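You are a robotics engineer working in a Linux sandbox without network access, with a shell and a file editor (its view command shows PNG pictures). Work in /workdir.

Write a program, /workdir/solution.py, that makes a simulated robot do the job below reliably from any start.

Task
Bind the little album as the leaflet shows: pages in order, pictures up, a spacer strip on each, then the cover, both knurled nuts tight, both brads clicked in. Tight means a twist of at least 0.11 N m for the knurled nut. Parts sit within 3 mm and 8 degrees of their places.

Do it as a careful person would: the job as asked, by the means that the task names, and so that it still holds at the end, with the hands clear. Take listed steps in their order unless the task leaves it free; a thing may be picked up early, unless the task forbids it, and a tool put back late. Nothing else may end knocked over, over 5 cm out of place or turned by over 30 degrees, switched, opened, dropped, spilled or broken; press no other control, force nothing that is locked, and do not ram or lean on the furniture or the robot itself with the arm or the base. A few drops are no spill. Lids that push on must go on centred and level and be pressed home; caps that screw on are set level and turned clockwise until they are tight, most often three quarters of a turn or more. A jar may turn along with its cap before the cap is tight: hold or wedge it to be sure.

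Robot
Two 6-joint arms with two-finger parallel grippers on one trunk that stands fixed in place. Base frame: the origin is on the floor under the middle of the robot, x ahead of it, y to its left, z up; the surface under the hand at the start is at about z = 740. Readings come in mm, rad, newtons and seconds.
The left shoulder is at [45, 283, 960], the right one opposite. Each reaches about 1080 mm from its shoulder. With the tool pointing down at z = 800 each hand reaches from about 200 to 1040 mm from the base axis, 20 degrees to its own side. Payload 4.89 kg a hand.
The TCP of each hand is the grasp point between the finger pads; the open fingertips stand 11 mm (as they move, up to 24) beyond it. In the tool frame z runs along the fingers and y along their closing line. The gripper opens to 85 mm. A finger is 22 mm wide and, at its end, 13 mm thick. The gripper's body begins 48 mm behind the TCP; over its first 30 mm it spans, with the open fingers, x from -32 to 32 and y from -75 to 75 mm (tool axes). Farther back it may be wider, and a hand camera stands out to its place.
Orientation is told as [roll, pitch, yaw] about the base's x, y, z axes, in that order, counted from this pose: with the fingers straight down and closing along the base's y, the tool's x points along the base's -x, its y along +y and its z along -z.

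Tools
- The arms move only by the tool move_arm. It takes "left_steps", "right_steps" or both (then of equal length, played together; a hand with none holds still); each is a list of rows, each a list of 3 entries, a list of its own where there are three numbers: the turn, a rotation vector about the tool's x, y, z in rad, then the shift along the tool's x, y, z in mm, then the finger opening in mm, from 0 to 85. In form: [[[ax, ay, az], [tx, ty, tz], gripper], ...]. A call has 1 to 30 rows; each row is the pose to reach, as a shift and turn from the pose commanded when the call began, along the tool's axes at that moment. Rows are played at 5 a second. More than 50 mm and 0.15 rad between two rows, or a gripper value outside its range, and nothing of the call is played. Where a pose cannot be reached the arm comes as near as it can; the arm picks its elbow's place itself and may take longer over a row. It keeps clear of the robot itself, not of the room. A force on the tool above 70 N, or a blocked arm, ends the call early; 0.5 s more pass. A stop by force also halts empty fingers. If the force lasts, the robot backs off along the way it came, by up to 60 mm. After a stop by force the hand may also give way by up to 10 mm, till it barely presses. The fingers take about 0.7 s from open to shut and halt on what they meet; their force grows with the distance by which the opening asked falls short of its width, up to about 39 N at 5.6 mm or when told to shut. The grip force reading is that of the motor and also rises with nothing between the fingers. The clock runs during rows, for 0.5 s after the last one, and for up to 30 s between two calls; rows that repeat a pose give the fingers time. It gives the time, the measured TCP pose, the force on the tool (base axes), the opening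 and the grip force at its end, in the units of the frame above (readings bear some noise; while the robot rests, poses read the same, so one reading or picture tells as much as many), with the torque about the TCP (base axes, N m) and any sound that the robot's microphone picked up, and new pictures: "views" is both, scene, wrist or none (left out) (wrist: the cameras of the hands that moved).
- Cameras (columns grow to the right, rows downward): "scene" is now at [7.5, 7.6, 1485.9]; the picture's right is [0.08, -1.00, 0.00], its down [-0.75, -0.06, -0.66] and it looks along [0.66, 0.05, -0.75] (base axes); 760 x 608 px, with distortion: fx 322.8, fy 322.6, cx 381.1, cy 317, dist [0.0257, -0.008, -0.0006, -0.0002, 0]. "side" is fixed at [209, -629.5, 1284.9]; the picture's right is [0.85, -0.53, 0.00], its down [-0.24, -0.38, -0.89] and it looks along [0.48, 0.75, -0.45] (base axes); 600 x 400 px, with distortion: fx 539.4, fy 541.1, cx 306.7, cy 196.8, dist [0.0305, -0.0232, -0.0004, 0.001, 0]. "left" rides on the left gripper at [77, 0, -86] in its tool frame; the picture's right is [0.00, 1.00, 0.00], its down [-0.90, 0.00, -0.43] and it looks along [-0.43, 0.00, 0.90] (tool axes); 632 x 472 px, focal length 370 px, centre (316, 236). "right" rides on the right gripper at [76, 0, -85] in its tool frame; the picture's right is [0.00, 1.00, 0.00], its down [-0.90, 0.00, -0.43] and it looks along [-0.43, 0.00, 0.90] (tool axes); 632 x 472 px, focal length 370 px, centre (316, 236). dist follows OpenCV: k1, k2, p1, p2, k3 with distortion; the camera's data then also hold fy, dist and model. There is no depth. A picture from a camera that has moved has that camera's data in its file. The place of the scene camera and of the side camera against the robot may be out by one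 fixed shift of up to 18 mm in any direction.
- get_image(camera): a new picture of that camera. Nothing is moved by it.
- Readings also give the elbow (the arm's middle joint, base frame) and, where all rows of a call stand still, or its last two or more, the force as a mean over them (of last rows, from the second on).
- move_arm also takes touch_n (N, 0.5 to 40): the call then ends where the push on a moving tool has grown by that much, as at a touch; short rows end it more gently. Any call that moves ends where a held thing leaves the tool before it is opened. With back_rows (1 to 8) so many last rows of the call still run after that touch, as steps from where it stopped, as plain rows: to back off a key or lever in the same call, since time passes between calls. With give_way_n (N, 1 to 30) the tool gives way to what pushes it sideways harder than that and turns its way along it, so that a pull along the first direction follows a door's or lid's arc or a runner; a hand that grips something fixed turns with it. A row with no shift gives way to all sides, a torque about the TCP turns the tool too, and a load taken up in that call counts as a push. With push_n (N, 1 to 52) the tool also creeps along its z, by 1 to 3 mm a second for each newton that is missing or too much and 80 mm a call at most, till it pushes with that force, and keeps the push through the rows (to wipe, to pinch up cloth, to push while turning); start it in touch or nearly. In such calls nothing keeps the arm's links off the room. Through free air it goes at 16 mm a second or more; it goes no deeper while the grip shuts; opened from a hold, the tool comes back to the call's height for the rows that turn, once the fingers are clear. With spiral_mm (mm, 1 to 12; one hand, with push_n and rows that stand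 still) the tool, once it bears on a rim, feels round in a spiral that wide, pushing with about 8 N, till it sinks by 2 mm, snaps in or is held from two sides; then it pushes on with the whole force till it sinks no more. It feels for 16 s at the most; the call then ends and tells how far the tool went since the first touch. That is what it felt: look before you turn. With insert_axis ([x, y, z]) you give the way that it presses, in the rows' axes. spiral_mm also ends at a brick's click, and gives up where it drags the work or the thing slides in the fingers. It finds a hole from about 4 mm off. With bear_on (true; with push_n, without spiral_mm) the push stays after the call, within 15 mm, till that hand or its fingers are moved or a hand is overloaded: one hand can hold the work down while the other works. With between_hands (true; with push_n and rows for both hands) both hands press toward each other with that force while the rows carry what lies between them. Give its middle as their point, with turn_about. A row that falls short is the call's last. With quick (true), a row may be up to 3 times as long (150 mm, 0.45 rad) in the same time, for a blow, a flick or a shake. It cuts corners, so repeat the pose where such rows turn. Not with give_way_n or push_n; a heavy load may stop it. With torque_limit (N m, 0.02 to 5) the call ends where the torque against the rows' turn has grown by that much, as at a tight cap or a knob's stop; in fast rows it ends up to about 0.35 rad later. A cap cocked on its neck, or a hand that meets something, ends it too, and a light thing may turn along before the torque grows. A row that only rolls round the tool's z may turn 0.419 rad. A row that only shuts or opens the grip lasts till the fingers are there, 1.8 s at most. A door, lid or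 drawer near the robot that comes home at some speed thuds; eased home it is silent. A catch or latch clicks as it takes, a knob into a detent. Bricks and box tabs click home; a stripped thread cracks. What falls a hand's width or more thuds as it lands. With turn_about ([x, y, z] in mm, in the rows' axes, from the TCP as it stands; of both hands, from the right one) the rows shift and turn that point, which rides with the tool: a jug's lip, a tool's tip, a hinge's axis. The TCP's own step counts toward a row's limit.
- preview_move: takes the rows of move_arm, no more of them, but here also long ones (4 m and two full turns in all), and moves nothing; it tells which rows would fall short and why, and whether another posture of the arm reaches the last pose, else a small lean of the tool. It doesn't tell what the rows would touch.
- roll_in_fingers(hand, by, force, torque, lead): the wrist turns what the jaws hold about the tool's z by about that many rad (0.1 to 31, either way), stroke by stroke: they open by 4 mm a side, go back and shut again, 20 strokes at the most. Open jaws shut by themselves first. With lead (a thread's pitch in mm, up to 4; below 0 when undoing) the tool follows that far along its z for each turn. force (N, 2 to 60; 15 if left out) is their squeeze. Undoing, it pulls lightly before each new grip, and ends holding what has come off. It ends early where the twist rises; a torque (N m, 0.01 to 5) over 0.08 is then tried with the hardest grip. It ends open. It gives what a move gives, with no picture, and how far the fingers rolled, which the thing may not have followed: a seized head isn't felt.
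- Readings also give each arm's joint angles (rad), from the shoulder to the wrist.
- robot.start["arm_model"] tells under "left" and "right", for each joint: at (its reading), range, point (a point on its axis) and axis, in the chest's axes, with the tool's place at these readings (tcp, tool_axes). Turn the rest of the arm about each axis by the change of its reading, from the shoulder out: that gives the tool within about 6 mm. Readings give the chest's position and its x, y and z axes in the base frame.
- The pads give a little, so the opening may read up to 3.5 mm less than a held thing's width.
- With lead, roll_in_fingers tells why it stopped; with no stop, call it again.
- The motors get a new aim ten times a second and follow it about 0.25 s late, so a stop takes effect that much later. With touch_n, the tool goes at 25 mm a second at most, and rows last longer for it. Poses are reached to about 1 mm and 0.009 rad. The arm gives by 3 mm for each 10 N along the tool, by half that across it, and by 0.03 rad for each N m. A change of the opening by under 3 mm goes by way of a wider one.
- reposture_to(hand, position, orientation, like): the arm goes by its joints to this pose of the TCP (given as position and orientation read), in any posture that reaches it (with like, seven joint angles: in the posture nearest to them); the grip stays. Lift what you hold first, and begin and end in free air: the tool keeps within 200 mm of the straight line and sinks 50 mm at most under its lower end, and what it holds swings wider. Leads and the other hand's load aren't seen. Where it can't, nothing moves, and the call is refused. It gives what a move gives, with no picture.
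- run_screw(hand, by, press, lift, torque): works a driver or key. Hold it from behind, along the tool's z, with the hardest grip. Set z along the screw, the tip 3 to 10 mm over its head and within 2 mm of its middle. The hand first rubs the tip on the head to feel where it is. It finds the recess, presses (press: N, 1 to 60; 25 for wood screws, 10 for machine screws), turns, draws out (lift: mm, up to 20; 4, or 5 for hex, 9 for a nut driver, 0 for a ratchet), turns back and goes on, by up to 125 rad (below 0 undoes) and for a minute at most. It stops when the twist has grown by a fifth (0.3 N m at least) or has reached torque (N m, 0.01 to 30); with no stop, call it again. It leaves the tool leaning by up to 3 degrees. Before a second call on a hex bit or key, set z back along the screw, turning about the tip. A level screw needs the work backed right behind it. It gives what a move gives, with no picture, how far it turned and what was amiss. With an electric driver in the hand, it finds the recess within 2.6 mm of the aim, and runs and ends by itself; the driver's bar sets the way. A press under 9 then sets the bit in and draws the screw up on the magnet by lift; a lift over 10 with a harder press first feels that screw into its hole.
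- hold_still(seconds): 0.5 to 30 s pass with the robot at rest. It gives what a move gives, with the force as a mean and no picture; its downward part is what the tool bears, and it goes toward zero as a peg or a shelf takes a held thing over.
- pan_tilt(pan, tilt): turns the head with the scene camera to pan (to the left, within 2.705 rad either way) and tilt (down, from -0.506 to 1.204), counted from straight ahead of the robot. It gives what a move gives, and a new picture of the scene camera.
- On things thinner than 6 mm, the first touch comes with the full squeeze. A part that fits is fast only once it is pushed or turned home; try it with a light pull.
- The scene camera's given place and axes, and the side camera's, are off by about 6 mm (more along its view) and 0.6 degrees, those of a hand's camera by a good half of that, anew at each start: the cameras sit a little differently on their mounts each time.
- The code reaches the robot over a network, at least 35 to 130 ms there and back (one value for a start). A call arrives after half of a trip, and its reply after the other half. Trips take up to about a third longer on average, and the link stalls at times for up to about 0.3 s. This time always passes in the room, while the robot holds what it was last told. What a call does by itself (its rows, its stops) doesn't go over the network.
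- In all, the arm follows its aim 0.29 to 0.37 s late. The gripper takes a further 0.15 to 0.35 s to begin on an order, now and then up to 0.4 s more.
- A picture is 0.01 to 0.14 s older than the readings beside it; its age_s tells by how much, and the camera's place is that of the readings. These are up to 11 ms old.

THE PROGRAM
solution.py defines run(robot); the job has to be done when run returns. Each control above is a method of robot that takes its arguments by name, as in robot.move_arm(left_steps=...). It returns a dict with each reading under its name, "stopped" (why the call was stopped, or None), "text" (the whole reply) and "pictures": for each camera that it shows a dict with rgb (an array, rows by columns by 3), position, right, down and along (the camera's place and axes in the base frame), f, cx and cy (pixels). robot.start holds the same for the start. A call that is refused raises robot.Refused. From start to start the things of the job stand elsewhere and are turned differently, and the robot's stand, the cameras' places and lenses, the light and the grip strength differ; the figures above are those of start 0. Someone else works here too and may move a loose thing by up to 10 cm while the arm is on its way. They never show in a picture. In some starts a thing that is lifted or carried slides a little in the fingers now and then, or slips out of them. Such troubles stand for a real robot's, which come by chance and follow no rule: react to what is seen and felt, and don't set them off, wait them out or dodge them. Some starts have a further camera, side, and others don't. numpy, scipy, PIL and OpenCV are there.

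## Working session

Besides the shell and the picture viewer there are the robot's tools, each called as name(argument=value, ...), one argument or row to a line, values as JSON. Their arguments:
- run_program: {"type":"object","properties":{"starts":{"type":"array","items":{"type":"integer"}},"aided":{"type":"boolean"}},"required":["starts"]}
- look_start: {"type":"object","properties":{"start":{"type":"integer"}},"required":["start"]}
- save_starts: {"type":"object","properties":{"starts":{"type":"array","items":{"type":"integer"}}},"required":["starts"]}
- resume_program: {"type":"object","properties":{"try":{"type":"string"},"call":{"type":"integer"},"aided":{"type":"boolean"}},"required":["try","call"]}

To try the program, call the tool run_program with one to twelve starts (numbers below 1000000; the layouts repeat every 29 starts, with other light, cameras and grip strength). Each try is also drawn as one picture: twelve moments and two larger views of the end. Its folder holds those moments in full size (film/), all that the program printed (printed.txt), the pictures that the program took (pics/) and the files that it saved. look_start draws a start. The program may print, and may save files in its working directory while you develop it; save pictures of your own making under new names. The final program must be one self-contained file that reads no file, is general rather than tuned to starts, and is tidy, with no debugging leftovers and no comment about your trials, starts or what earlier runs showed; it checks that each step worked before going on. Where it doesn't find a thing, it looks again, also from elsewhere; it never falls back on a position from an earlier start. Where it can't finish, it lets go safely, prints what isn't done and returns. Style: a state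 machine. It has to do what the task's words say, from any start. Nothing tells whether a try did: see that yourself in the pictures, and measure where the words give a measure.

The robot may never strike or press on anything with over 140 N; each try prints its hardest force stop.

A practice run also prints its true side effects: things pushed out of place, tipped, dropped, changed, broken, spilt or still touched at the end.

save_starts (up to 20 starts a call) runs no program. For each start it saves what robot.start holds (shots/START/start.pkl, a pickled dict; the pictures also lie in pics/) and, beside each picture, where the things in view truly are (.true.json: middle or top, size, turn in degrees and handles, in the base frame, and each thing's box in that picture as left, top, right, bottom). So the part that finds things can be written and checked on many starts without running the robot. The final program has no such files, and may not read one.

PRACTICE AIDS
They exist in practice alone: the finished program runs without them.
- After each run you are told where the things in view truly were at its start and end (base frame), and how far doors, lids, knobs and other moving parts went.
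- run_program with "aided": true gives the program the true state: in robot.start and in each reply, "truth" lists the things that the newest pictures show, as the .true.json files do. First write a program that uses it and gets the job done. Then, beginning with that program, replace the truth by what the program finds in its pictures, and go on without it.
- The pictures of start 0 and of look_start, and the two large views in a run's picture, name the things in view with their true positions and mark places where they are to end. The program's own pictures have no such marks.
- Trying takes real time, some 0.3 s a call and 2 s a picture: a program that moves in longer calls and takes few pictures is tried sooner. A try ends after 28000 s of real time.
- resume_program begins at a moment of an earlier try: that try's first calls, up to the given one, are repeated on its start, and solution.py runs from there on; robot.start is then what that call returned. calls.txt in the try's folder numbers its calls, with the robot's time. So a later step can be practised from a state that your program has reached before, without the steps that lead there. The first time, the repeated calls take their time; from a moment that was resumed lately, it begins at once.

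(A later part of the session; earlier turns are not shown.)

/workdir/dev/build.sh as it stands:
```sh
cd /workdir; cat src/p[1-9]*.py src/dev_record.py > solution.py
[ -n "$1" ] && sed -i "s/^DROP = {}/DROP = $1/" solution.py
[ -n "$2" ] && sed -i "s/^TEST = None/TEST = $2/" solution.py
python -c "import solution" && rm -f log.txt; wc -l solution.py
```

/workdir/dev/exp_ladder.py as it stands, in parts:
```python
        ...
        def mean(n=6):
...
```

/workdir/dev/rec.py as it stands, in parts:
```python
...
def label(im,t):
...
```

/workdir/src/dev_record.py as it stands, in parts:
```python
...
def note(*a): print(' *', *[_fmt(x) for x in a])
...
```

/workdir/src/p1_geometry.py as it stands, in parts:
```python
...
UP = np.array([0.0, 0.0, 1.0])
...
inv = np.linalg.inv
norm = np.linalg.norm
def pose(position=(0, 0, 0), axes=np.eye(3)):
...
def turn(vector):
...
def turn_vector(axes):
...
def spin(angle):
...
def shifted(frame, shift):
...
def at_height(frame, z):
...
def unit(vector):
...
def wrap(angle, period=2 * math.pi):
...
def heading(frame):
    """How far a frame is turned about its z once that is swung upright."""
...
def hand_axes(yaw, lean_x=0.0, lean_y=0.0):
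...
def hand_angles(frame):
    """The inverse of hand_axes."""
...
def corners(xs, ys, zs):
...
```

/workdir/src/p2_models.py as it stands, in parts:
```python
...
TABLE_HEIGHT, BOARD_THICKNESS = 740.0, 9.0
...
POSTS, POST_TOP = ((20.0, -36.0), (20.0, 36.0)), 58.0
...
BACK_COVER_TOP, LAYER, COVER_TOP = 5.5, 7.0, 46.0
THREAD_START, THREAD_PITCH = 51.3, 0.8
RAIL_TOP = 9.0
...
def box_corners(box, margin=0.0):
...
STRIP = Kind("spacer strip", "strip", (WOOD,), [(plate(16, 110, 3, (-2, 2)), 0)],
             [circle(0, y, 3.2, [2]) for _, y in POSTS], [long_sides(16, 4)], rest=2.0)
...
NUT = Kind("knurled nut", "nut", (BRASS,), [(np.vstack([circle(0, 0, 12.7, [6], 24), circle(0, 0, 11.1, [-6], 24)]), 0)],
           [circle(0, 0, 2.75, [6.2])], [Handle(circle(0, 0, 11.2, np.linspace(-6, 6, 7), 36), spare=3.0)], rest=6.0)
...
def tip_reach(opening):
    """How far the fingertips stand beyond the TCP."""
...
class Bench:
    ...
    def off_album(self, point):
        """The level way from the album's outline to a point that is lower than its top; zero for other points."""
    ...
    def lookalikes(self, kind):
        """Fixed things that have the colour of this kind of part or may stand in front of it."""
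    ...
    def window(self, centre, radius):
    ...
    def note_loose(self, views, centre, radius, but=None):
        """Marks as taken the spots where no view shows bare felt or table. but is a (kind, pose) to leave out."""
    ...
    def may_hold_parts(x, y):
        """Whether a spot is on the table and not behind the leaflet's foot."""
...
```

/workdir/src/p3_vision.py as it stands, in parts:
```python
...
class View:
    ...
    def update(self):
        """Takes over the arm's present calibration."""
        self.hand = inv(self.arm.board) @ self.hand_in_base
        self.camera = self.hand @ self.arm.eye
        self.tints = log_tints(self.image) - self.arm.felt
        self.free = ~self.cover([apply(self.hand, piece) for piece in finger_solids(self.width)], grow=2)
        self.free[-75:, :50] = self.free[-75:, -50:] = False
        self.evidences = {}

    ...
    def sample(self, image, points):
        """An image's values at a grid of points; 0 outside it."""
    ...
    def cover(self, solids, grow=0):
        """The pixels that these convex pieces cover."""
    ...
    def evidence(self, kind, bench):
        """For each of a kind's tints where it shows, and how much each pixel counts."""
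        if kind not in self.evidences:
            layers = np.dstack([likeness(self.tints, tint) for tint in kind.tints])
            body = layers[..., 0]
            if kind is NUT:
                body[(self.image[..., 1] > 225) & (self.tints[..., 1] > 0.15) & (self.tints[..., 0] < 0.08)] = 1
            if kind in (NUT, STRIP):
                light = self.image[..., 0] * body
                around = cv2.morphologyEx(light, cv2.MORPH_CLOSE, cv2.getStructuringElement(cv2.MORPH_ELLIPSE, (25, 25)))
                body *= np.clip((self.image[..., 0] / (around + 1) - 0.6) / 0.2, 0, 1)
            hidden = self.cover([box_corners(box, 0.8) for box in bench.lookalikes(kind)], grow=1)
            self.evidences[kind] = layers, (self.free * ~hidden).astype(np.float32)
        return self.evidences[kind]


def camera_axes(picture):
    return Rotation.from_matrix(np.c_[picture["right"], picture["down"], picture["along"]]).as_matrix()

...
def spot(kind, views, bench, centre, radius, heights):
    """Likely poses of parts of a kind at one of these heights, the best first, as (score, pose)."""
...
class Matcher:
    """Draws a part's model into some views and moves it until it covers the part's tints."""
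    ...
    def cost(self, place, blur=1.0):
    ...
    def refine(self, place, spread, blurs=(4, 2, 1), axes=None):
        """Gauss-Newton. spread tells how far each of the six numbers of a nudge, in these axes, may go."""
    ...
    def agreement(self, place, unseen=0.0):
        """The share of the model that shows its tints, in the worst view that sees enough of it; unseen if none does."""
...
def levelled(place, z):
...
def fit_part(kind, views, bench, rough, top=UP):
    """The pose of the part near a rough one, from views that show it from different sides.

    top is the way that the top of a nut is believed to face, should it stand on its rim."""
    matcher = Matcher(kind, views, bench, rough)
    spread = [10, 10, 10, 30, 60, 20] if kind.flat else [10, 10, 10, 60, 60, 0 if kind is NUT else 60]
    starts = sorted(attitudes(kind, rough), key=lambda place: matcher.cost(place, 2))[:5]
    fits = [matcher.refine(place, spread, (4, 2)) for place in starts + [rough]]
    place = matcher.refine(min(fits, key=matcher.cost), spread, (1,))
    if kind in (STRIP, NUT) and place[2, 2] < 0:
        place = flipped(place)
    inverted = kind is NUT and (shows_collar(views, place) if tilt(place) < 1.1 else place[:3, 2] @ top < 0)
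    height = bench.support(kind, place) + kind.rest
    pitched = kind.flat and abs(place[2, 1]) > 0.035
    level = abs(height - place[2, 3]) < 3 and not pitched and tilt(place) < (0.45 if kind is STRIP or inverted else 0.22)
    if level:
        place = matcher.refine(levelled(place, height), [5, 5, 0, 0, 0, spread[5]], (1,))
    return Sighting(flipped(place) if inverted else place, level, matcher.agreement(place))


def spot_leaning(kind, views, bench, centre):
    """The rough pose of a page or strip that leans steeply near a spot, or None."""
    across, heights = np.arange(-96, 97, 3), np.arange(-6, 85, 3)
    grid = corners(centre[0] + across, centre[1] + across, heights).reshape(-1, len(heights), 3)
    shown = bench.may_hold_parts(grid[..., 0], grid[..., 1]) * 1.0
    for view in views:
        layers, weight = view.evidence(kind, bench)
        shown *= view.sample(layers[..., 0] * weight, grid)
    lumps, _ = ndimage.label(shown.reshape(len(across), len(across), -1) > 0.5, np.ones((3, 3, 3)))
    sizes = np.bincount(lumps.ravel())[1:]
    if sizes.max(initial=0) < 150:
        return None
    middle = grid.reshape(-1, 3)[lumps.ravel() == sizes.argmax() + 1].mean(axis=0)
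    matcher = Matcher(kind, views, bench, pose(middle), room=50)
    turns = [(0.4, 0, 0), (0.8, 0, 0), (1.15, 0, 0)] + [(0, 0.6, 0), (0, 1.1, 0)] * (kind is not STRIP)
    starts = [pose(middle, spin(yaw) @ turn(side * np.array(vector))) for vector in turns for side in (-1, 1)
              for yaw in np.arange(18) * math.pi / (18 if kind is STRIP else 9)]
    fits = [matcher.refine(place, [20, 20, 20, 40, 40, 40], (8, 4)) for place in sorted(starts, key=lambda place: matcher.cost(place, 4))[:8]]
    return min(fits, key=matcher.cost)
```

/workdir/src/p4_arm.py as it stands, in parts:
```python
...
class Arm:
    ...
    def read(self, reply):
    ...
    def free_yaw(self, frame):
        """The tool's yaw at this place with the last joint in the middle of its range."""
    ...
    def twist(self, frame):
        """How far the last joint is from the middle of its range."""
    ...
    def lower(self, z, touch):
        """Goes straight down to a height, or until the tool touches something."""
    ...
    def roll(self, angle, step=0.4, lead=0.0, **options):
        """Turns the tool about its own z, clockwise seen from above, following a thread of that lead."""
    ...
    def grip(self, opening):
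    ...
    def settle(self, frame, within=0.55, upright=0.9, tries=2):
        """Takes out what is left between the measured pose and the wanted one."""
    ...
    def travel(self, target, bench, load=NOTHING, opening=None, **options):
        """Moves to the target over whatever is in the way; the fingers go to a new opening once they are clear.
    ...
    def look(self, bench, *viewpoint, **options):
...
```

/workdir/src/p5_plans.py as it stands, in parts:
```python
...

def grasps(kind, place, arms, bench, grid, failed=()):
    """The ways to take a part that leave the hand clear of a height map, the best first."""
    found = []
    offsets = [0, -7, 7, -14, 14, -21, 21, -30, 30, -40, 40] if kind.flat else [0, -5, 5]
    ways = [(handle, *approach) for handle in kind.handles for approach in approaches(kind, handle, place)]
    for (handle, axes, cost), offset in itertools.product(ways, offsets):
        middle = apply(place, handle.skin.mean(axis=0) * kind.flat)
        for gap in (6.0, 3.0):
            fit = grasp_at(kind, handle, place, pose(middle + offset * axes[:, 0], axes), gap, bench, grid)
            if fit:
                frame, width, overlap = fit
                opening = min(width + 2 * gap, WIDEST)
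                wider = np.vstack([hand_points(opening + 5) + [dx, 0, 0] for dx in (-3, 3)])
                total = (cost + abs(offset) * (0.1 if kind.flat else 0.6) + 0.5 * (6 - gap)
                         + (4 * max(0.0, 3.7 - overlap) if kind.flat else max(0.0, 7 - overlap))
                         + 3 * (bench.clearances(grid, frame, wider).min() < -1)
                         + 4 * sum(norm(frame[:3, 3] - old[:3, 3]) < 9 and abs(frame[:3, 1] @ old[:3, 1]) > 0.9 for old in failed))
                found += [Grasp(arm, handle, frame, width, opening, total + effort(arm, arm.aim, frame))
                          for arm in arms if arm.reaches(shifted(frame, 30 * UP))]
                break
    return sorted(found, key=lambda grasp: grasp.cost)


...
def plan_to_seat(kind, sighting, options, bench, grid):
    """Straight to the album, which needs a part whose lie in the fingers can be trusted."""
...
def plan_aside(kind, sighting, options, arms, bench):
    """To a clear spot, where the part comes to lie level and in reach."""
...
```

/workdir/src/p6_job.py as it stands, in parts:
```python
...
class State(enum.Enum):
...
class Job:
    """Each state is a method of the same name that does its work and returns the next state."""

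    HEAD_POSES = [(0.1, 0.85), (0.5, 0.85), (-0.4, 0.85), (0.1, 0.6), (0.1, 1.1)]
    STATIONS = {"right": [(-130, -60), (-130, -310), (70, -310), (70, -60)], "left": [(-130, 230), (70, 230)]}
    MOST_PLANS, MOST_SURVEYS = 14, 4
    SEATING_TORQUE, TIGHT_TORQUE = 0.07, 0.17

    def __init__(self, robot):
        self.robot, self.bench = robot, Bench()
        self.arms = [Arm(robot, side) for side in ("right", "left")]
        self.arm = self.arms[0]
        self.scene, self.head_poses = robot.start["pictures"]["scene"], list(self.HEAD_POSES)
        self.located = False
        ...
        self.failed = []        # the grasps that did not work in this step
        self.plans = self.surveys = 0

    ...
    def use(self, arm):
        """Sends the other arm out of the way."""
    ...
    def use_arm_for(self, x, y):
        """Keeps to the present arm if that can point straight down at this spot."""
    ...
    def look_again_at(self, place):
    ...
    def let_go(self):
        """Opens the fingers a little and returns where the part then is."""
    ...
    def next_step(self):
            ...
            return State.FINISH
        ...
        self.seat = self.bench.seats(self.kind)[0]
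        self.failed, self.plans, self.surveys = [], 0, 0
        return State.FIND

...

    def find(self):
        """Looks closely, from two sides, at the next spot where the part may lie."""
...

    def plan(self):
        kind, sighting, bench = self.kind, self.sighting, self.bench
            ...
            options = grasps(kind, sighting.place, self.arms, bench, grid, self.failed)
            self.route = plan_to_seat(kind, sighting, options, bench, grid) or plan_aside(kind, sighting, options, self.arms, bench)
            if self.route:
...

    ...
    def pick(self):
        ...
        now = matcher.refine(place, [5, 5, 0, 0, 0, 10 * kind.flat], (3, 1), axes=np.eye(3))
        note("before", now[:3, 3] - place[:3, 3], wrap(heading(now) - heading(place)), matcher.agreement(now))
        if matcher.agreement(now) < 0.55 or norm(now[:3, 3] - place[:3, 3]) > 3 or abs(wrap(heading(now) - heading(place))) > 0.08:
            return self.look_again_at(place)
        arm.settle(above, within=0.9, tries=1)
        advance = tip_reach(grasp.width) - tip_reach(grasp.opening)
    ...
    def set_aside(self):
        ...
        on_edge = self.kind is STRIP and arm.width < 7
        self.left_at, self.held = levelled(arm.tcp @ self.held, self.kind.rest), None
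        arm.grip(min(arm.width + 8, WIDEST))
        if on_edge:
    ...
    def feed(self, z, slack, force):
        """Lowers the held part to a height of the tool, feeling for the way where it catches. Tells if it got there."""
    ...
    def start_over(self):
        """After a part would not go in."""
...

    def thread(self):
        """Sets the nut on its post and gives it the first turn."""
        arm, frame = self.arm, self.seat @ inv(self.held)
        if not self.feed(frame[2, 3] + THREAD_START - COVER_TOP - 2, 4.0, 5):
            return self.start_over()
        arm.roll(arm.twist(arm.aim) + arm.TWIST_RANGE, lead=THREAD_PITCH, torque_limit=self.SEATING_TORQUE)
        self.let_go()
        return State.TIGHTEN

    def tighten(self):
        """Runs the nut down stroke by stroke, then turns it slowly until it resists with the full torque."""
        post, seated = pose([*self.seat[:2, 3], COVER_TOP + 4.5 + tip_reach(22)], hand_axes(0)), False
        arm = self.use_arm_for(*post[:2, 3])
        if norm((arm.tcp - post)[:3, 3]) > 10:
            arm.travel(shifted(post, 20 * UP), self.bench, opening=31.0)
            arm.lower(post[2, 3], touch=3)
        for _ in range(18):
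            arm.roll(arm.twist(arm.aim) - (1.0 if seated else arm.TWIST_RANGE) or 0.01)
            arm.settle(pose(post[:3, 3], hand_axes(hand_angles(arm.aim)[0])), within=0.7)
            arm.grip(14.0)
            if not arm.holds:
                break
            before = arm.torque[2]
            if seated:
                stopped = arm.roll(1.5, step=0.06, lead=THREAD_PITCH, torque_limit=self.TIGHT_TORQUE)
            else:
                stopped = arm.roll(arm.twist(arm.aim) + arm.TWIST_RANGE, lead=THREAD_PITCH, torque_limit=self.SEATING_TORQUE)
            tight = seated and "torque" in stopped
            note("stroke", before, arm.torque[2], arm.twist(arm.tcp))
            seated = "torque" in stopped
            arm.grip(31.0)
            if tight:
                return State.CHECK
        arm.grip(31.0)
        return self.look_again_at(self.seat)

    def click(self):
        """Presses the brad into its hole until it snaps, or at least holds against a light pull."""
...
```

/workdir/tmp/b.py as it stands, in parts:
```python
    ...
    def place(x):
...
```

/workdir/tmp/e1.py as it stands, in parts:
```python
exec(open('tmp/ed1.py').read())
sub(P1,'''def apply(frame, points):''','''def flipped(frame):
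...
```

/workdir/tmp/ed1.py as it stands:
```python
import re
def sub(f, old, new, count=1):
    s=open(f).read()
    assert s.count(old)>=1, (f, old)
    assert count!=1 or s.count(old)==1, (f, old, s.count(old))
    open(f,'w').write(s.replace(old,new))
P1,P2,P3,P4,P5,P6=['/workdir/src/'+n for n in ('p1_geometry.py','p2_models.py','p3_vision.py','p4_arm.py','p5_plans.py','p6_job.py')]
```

View /workdir/tmp/m.png

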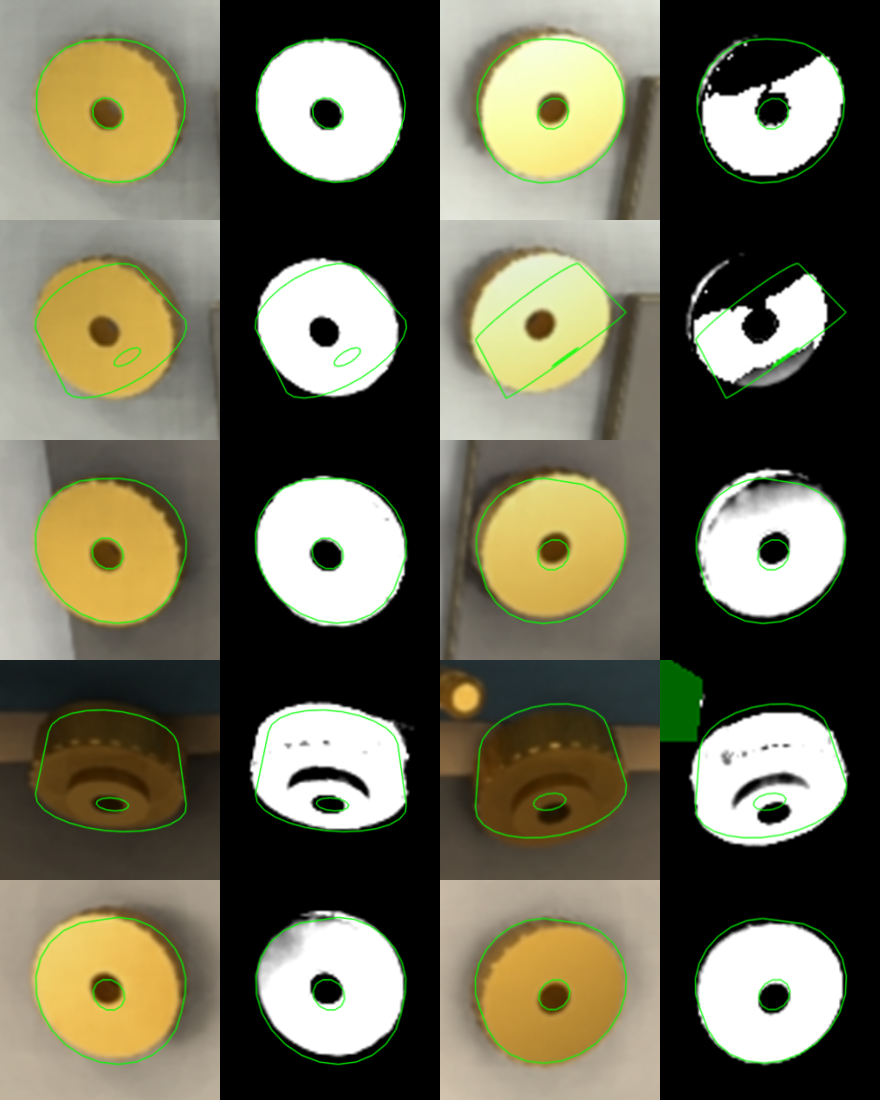

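```bash
cd /workdir; cat > tmp/e2.py <<'E'
exec(open('tmp/ed1.py').read())
sub(P3,'''            body = layers[..., 0]
            if kind is NUT:
                body[(self.image[..., 1] > 225) & (self.tints[..., 1] > 0.15) & (self.tints[..., 0] < 0.08)] = 1
''','''            hidden = self.cover([box_corners(box, 0.8) for box in bench.lookalikes(kind)], grow=1)
            body = layers[..., 0]
            if kind is NUT:
                glare = (self.image[..., 1] > 215) & (self.tints[..., 0] < 0.08)
                body[glare & (self.tints[..., 1] > 0.15)] = 1
                hidden |= glare & (self.tints[..., 1] > 0.02) & (body < 0.5)
''')
sub(P3,'''            hidden = self.cover([box_corners(box, 0.8) for box in bench.lookalikes(kind)], grow=1)
            self.evidences''','''            self.evidences''')
sub(P3,'''    level = abs(height - place[2, 3]) < 3 and not pitched''','''    level = abs(height - place[2, 3]) < 3 + inverted and not pitched''')
s=open(P6).read(); i=s.index('    def find(self):'); j=s.index('    def plan(self):')
open(P6,'w').write(s[:i]+'''    def close_views(self, guess):
        """Two views of a spot, from other sides each time; beside the album, both from outside. Returns the hand's yaw too."""
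        kind, centre = self.kind, guess[:3, 3]
        arm = self.use(self.arms[int(centre[1] > 70)])
        middle = arm.free_yaw(pose(centre, hand_axes(0)))
        yaw = middle + wrap(heading(guess) + math.pi / 2 - middle, math.pi) if kind.flat else (0, 0.8, -0.8)[self.looks % 3]
        way = self.bench.off_album(centre)
        x, y = 0.3 * unit(way) * (norm(way) < 40)
        self.looks += 1
        return [arm.look(self.bench, centre, 210 if kind.flat else 180, yaw, aside, (-y, x)) for aside in (-55, 55)], yaw

    def find(self):
        """Looks closely at the next spot where the part may lie."""
        kind, bench = self.kind, self.bench
        if not self.guesses.get(kind):
            return State.SURVEY
        guess = self.guesses[kind].pop(0)
        top, leniency = guess[:3, 2], 0.07 * max(self.surveys - 1, 0)
        for _ in range(3):
            centre = guess[:3, 3]
            views, yaw = self.close_views(guess)
            highest = min(bench.fixed[bench.window(centre, 50)].max(), POST_TOP) if abs(centre[0]) < 90 else RAIL_TOP
            found = spot(kind, views, bench, centre, 170, kind.rest + np.arange(-BOARD_THICKNESS, max(highest, RAIL_TOP) + 1, 9))
            found = [place for score, place in found if score > 0.55 - leniency]
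            guess = min(found, key=lambda place: norm(place[:2, 3] - centre[:2]), default=None)
            sighting = fit_part(kind, views, bench, guess, top) if found and centred(kind, guess, centre, yaw) else None
            if kind.flat and (sighting.agreement < 0.8 if sighting else not found or kind is STRIP and norm(centre[:2]) < 120):
                leaning = fit_leaning(kind, views, bench, centre)
                if leaning and leaning.agreement > 0.8 and (not found or sighting or norm(leaning.place[:2, 3]) < 120):
                    guess, sighting = leaning.place, leaning if centred(kind, leaning.place, centre, yaw) else None
            if guess is None:
                break
            if sighting:
                note("seen", kind.name, sighting)
                if sighting.agreement < 0.7 - leniency or not bench.may_hold_parts(*sighting.place[:2, 3]):
                    break
                self.sighting = sighting
                bench.note_loose(views, centre, 110, but=(kind, sighting.place))
                self.guesses[kind] = [other for other in self.guesses[kind] if norm(other[:2, 3] - guess[:2, 3]) > 12]
                return State.PLAN
        return State.FIND

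'''+s[j:])
E
echo
```

```text
(no output)
```

```bash
cd /workdir; cat > tmp/e2.py <<'E'
exec(open('tmp/ed1.py').read())
sub(P3,'''            body = layers[..., 0]
            if kind is NUT:
                body[(self.image[..., 1] > 225) & (self.tints[..., 1] > 0.15) & (self.tints[..., 0] < 0.08)] = 1
''','''            hidden = self.cover([box_corners(box, 0.8) for box in bench.lookalikes(kind)], grow=1)
            body = layers[..., 0]
            if kind is NUT:
                glare = (self.image[..., 1] > 215) & (self.tints[..., 0] < 0.08)
                body[glare & (self.tints[..., 1] > 0.15)] = 1
                hidden |= glare & (self.tints[..., 1] > 0.02) & (body < 0.5)
''')
sub(P3,'''            hidden = self.cover([box_corners(box, 0.8) for box in bench.lookalikes(kind)], grow=1)
            self.evidences''','''            self.evidences''')
sub(P3,'''    level = abs(height - place[2, 3]) < 3 and not pitched''','''    level = abs(height - place[2, 3]) < 3 + inverted and not pitched''')
s=open(P3).read(); i=s.index('def spot_leaning(')
open(P3,'w').write(s[:i]+'''def spot_leaning(kind, views, bench, centre):
    """The rough pose of a page or strip in any attitude: it is where the rays through its tint cross. None if they do not."""
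    across, heights = np.arange(-96, 97, 3), np.arange(-6, 85, 3)
    grid = corners(centre[0] + across, centre[1] + across, heights).reshape(-1, len(heights), 3)
    shown = bench.may_hold_parts(grid[..., 0], grid[..., 1]) * 1.0
    for view in views:
        layers, weight = view.evidence(kind, bench)
        shown *= view.sample(layers[..., 0] * weight, grid)
    lumps = ndimage.label(shown.reshape(len(across), len(across), -1) > 0.5, np.ones((3, 3, 3)))[0].ravel()
    middles = [grid.reshape(-1, 3)[lumps == k].mean(axis=0) for k in np.flatnonzero(np.bincount(lumps) > 200) if k]
    if not middles:
        return None
    middle = min(middles, key=lambda point: norm((point - centre)[:2]))
    matcher = Matcher(kind, views, bench, pose(middle), room=50)
    turns = [(0.4, 0, 0), (0.8, 0, 0), (1.15, 0, 0)] + [(0, 0.6, 0), (0, 1.1, 0)] * (kind is not STRIP)
    starts = [pose(middle, spin(yaw) @ turn(side * np.array(vector))) for vector in turns for side in (-1, 1)
              for yaw in np.arange(18) * math.pi / (18 if kind is STRIP else 9)]
    starts.sort(key=lambda place: matcher.cost(place, 4))
    return min((matcher.refine(place, [20, 20, 20, 40, 40, 40], (8, 4)) for place in starts[:6]), key=matcher.cost)


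def sight(kind, views, bench, centre, top, least_score):
    """The part of a kind that close views show nearest to a spot, or None."""
    def distance(place):
        return norm((place[:3, 3] - centre)[:2])

    highest = min(bench.fixed[bench.window(centre, 50)].max(), POST_TOP) if abs(centre[0]) < 90 else RAIL_TOP
    found = spot(kind, views, bench, centre, 170, kind.rest + np.arange(-BOARD_THICKNESS, max(highest, RAIL_TOP) + 1, 9))
    found = [place for score, place in found if score > least_score]
    sighting = fit_part(kind, views, bench, min(found, key=distance), top) if found else None
    doubtful = sighting is None or sighting.agreement < 0.85
    if kind.flat and (doubtful or distance(sighting.place) > 50):
        rough = spot_leaning(kind, views, bench, centre)
        leaning = None if rough is None else fit_part(kind, views, bench, rough)
        if leaning and leaning.agreement > 0.85 and (doubtful or distance(leaning.place) < distance(sighting.place)):
            return leaning
    return sighting
''')
s=open(P6).read(); i=s.index('    def find(self):'); j=s.index('    def plan(self):')
open(P6,'w').write(s[:i]+'''    def close_views(self, guess):
        """Two views of a spot, and the hand's yaw in them. Beside the album, both are taken from the outside."""
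        kind, centre = self.kind, guess[:3, 3]
        arm = self.use(self.arms[int(centre[1] > 70)])
        middle = arm.free_yaw(pose(centre, hand_axes(0)))
        yaw = middle + wrap(heading(guess) + math.pi / 2 - middle, math.pi) if kind.flat else (0, 0.8, -0.8)[self.looks % 3]
        way = self.bench.off_album(centre)
        x, y = 0.3 * unit(way) * (norm(way) < 40)
        self.looks += 1
        return [arm.look(self.bench, centre, 210 if kind.flat else 180, yaw, aside, (-y, x)) for aside in (-55, 55)], yaw

    def find(self):
        """Looks closely at the next spot where the part may lie. It asks for less once the table has been searched in vain."""
        kind, bench = self.kind, self.bench
        if not self.guesses.get(kind):
            return State.SURVEY
        guess = self.guesses[kind].pop(0)
        top, leniency = guess[:3, 2], 0.07 * max(self.surveys - 1, 0)
        for _ in range(3):
            centre = guess[:3, 3]
            views, yaw = self.close_views(guess)
            self.sighting = sight(kind, views, bench, centre, top, 0.55 - leniency)
            note("seen", kind.name, self.sighting)
            if self.sighting is None or not bench.may_hold_parts(*self.sighting.place[:2, 3]):
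                break
            guess = self.sighting.place
            if norm(guess[:2, 3] - centre[:2]) < 22 and (not kind.flat or abs(wrap(heading(guess) + math.pi / 2 - yaw, math.pi)) < 0.6):
                if self.sighting.agreement < 0.7 - leniency:
                    break
                bench.note_loose(views, centre, 110, but=(kind, guess))
                self.guesses[kind] = [other for other in self.guesses[kind] if norm(other[:2, 3] - guess[:2, 3]) > 12]
                return State.PLAN
        return State.FIND

'''+s[j:])
sub(P6,'self.plans = self.surveys = 0','self.plans = self.surveys = self.looks = 0')
sub(P6,'self.failed, self.plans, self.surveys = [], 0, 0','self.failed, self.plans, self.surveys, self.looks = [], 0, 0, 0')
sub(P6,'''            self.route = plan_to_seat(kind, sighting, options, bench, grid) or plan_aside(kind, sighting, options, self.arms, bench)''',
'''            direct = plan_to_seat(kind, sighting, options, bench, grid) if len(self.failed) < 3 else None
            self.route = direct or plan_aside(kind, sighting, options, self.arms, bench)''')
sub(P6,'''        note("before", now[:3, 3] - place[:3, 3], wrap(heading(now) - heading(place)), matcher.agreement(now))
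        if matcher.agreement(now) < 0.55 or norm(now[:3, 3] - place[:3, 3]) > 3 or abs(wrap(heading(now) - heading(place))) > 0.08:
            return self.look_again_at(place)
''','''        note("before", now[:3, 3] - place[:3, 3], norm(turn_vector(inv(place) @ now)), matcher.agreement(now, unseen=2.0))
        moved = norm(now[:3, 3] - place[:3, 3]) > 3 or norm(turn_vector(inv(place) @ now)) > 0.08
        if moved or matcher.agreement(now, unseen=1.0) < 0.75 * min(self.sighting.agreement, 0.75):
            self.failed.append(grasp.frame)
            return self.look_again_at(place)
''')
sub(P6,'''        self.left_at, self.held = levelled(arm.tcp @ self.held, self.kind.rest), None
''','''        self.left_at, self.held, self.failed = at_height(arm.tcp @ self.held, self.kind.rest), None, []
''')
s=open(P6).read(); i=s.index('    def thread(self):'); j=s.index('    def click(self):')
open(P6,'w').write(s[:i]+'''    def thread(self):
        """Sets the nut on its post and gives it the first turn. A nut that slides on over the thread has not caught."""
        arm, frame = self.arm, self.seat @ inv(self.held)
        caught = frame[2, 3] + THREAD_START - COVER_TOP
        if not self.feed(caught - 4, 6.0, 5) or arm.tcp[2, 3] < caught - 1.8 or norm((arm.tcp - frame)[:2, 3]) > 5:
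            return self.start_over()
        arm.roll(arm.twist(arm.aim) + arm.TWIST_RANGE, lead=THREAD_PITCH, torque_limit=self.SEATING_TORQUE)
        self.let_go()
        return State.TIGHTEN

    def tighten(self):
        """Runs the nut down stroke by stroke, then turns it slowly until it has twice resisted with the full torque."""
        post, stops = pose([*self.seat[:2, 3], COVER_TOP + 4.5 + tip_reach(22)], hand_axes(0)), 0
        arm = self.use_arm_for(*post[:2, 3])
        if norm((arm.tcp - post)[:3, 3]) > 10:
            arm.travel(shifted(post, 20 * UP), self.bench, opening=31.0)
            arm.lower(post[2, 3], touch=3)
        for _ in range(18):
            arm.roll(arm.twist(arm.aim) - (1.0 if stops else arm.TWIST_RANGE) or 0.01)
            arm.settle(pose(post[:3, 3], hand_axes(hand_angles(arm.aim)[0])), within=0.7)
            arm.grip(0.0 if stops else 14.0)
            if not arm.holds:
                break
            if stops:
                limit = float(np.clip(self.TORQUE_PER_GRIP * arm.grip_force, *self.TIGHT_TORQUES))
                stopped = arm.roll(1.8, step=0.06, lead=THREAD_PITCH, torque_limit=limit)
            else:
                stopped = arm.roll(arm.twist(arm.aim) + arm.TWIST_RANGE, lead=THREAD_PITCH, torque_limit=self.SEATING_TORQUE)
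            stops = stops + 1 if "torque" in stopped else 0
            note("stroke", stops, arm.twist(arm.tcp))
            arm.grip(31.0)
            if stops == 3:
                return State.CHECK
        arm.grip(31.0)
        return self.look_again_at(self.seat)

'''+s[j:])
sub(P6,'''    SEATING_TORQUE, TIGHT_TORQUE = 0.07, 0.17
''','''    SEATING_TORQUE, TIGHT_TORQUES = 0.07, (0.15, 0.22)
    TORQUE_PER_GRIP = 0.0085    # what the pads pass on to a nut without slipping, in N m for each N
''')
sub(P5,'''                         + 4 * sum(norm(frame[:3, 3] - old[:3, 3]) < 9 and abs(frame[:3, 1] @ old[:3, 1]) > 0.9 for old in failed))''',
'''                         + 6 * sum(alike(frame, old) for old in failed))''')
sub(P5,'''def grasps(kind''','''def alike(frame, other):
    return norm(frame[:3, 3] - other[:3, 3]) < 9 and abs(frame[:3, 1] @ other[:3, 1]) > 0.9 and frame[:3, 2] @ other[:3, 2] > 0.97


def grasps(kind''')
E
python tmp/e2.py; sh dev/build.sh; cat tmp/t9.py | head -40
```

```text
1786 solution.py
# planner on the true layouts
exec(open('/workdir/dev/off.py').read())
import json
KIND={k.name:k for k in LEAFLET_STEPS}
for s in [int(a) for a in sys.argv[1:]] or range(29):
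    st=pickle.load(open(f'shots/{s}/start.pkl','rb')); T={}
    for f in glob.glob(f'shots/{s}/pics/*.true.json'):
        for t in json.load(open(f))['things']:
            if t['name'] in KIND: T[t['name'],tuple(t['centre'])]=t
    B=np.array([t for t in T.values() if t['name']=='purple page'][0]['centre'])+[32,-152,-12.]
    arms=[Arm(types.SimpleNamespace(start=st),x) for x in('right','left')]
    for a in arms: a.rebase(pose(B))
    bench=Bench(); parts=[]
    for t in T.values():
        k=KIND[t['name']]; P=pose(np.array(t['centre'])-B,spin(math.radians(t['yaw']+90)))
        if t['tilt']<2: P[2,3]=bench.support(k,P)+k.rest
        parts.append([k,P,t['tilt']])
    out=[]; t0=time.time()
    for k in LEAFLET_STEPS:
        p=min([p for p in parts if p[0] is k],key=lambda p:norm(p[1][:2,3])); parts=[q for q in parts if q is not p]
        m=np.zeros(bench.SHAPE,np.uint8)
        for q in parts: cv2.fillConvexPoly(m,cv2.convexHull(np.round(apply(q[1],q[0].points)[:,1::-1]-bench.ORIGIN[::-1]).astype(np.int32)),1)
        bench.loose=cv2.dilate(m,np.ones((3,3)))>0; bench.refresh(); P=p[1]; txt=''
        if p[2]>=2: txt='~'; P[2,3]=bench.support(k,P)+k.rest
        if True:
          for it in range(4):
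            for a in arms: a.aim=pose([-200,a.sign*440,220],hand_axes(0))
            a=arms[int(P[1,3]>70)]; a.aim=a.viewpoint(P[:3,3],210,0)
            S=Sighting(P,p[2]<2 or it>0,1); R=None
            for grid in(bench.cautious,bench.fixed):
                o=grasps(k,P,arms,bench,grid); R=plan_to_seat(k,S,o,bench,grid) or plan_aside(k,S,o,arms,bench)
                if R: break
                if k is STRIP and grid is bench.cautious:
                    R=plan_drag(P,arms,bench)
                    if R: break
                txt+='!'
            if R is None: txt+='NONE%s'%P[:2,3]; break
            if isinstance(R,tuple): P2=R[2]@inv(R[1])@P; txt+='drag%s>'%np.round(P2[:2,3]-P[:2,3]); P=P2; continue
            g=R.grasp; h=inv(g.frame)@P
            txt+=g.arm.side[0].upper()+('o%.0f'%h[0,3] if abs(h[0,3])>1 and not lean_of(g.frame)>0.01 else '')+('l%.1f'%lean_of(g.frame) if lean_of(g.frame)>0.01 else '')+('n' if g.opening-g.width<8 else '')+('p' if k is BRAD and g.width>20 else '')
```

```bash
cd /workdir && ls && wc -l src/*.py && cat dev/build.sh && ls runs | tail -30 && df -h . | tail -1 && free -m
```

```text
__pycache__
dev
pics
runs
shots
solution.py
src
start0
tmp
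   87 src/dev_record.py
   98 src/p1_geometry.py
  285 src/p2_models.py
  418 src/p3_vision.py
  186 src/p4_arm.py
  233 src/p5_plans.py
  479 src/p6_job.py
 1786 total
cd /workdir; cat src/p[1-9]*.py src/dev_record.py > solution.py
[ -n "$1" ] && sed -i "s/^DROP = {}/DROP = $1/" solution.py
[ -n "$2" ] && sed -i "s/^TEST = None/TEST = $2/" solution.py
python -c "import solution" && rm -f log.txt; wc -l solution.py
016_start81
017_start58
017_start65
017_start66
017_start74
017_start79
017_start81
018_start29
018_start30
018_start32
018_start33
018_start40
018_start44
018_start51
018_start77
019_start33
020_start33
020_start41
020_start44
020_start51
021_start31
021_start35
021_start36
021_start39
021_start42
021_start43
022_start42
023_start35
023_start39
023_start42
/dev/vda        252G  3.8G   78G   5% /
               total        used        free      shared  buff/cache   available
Mem:            3987         280        3466          13         460        3706
Swap:              0           0           0
```

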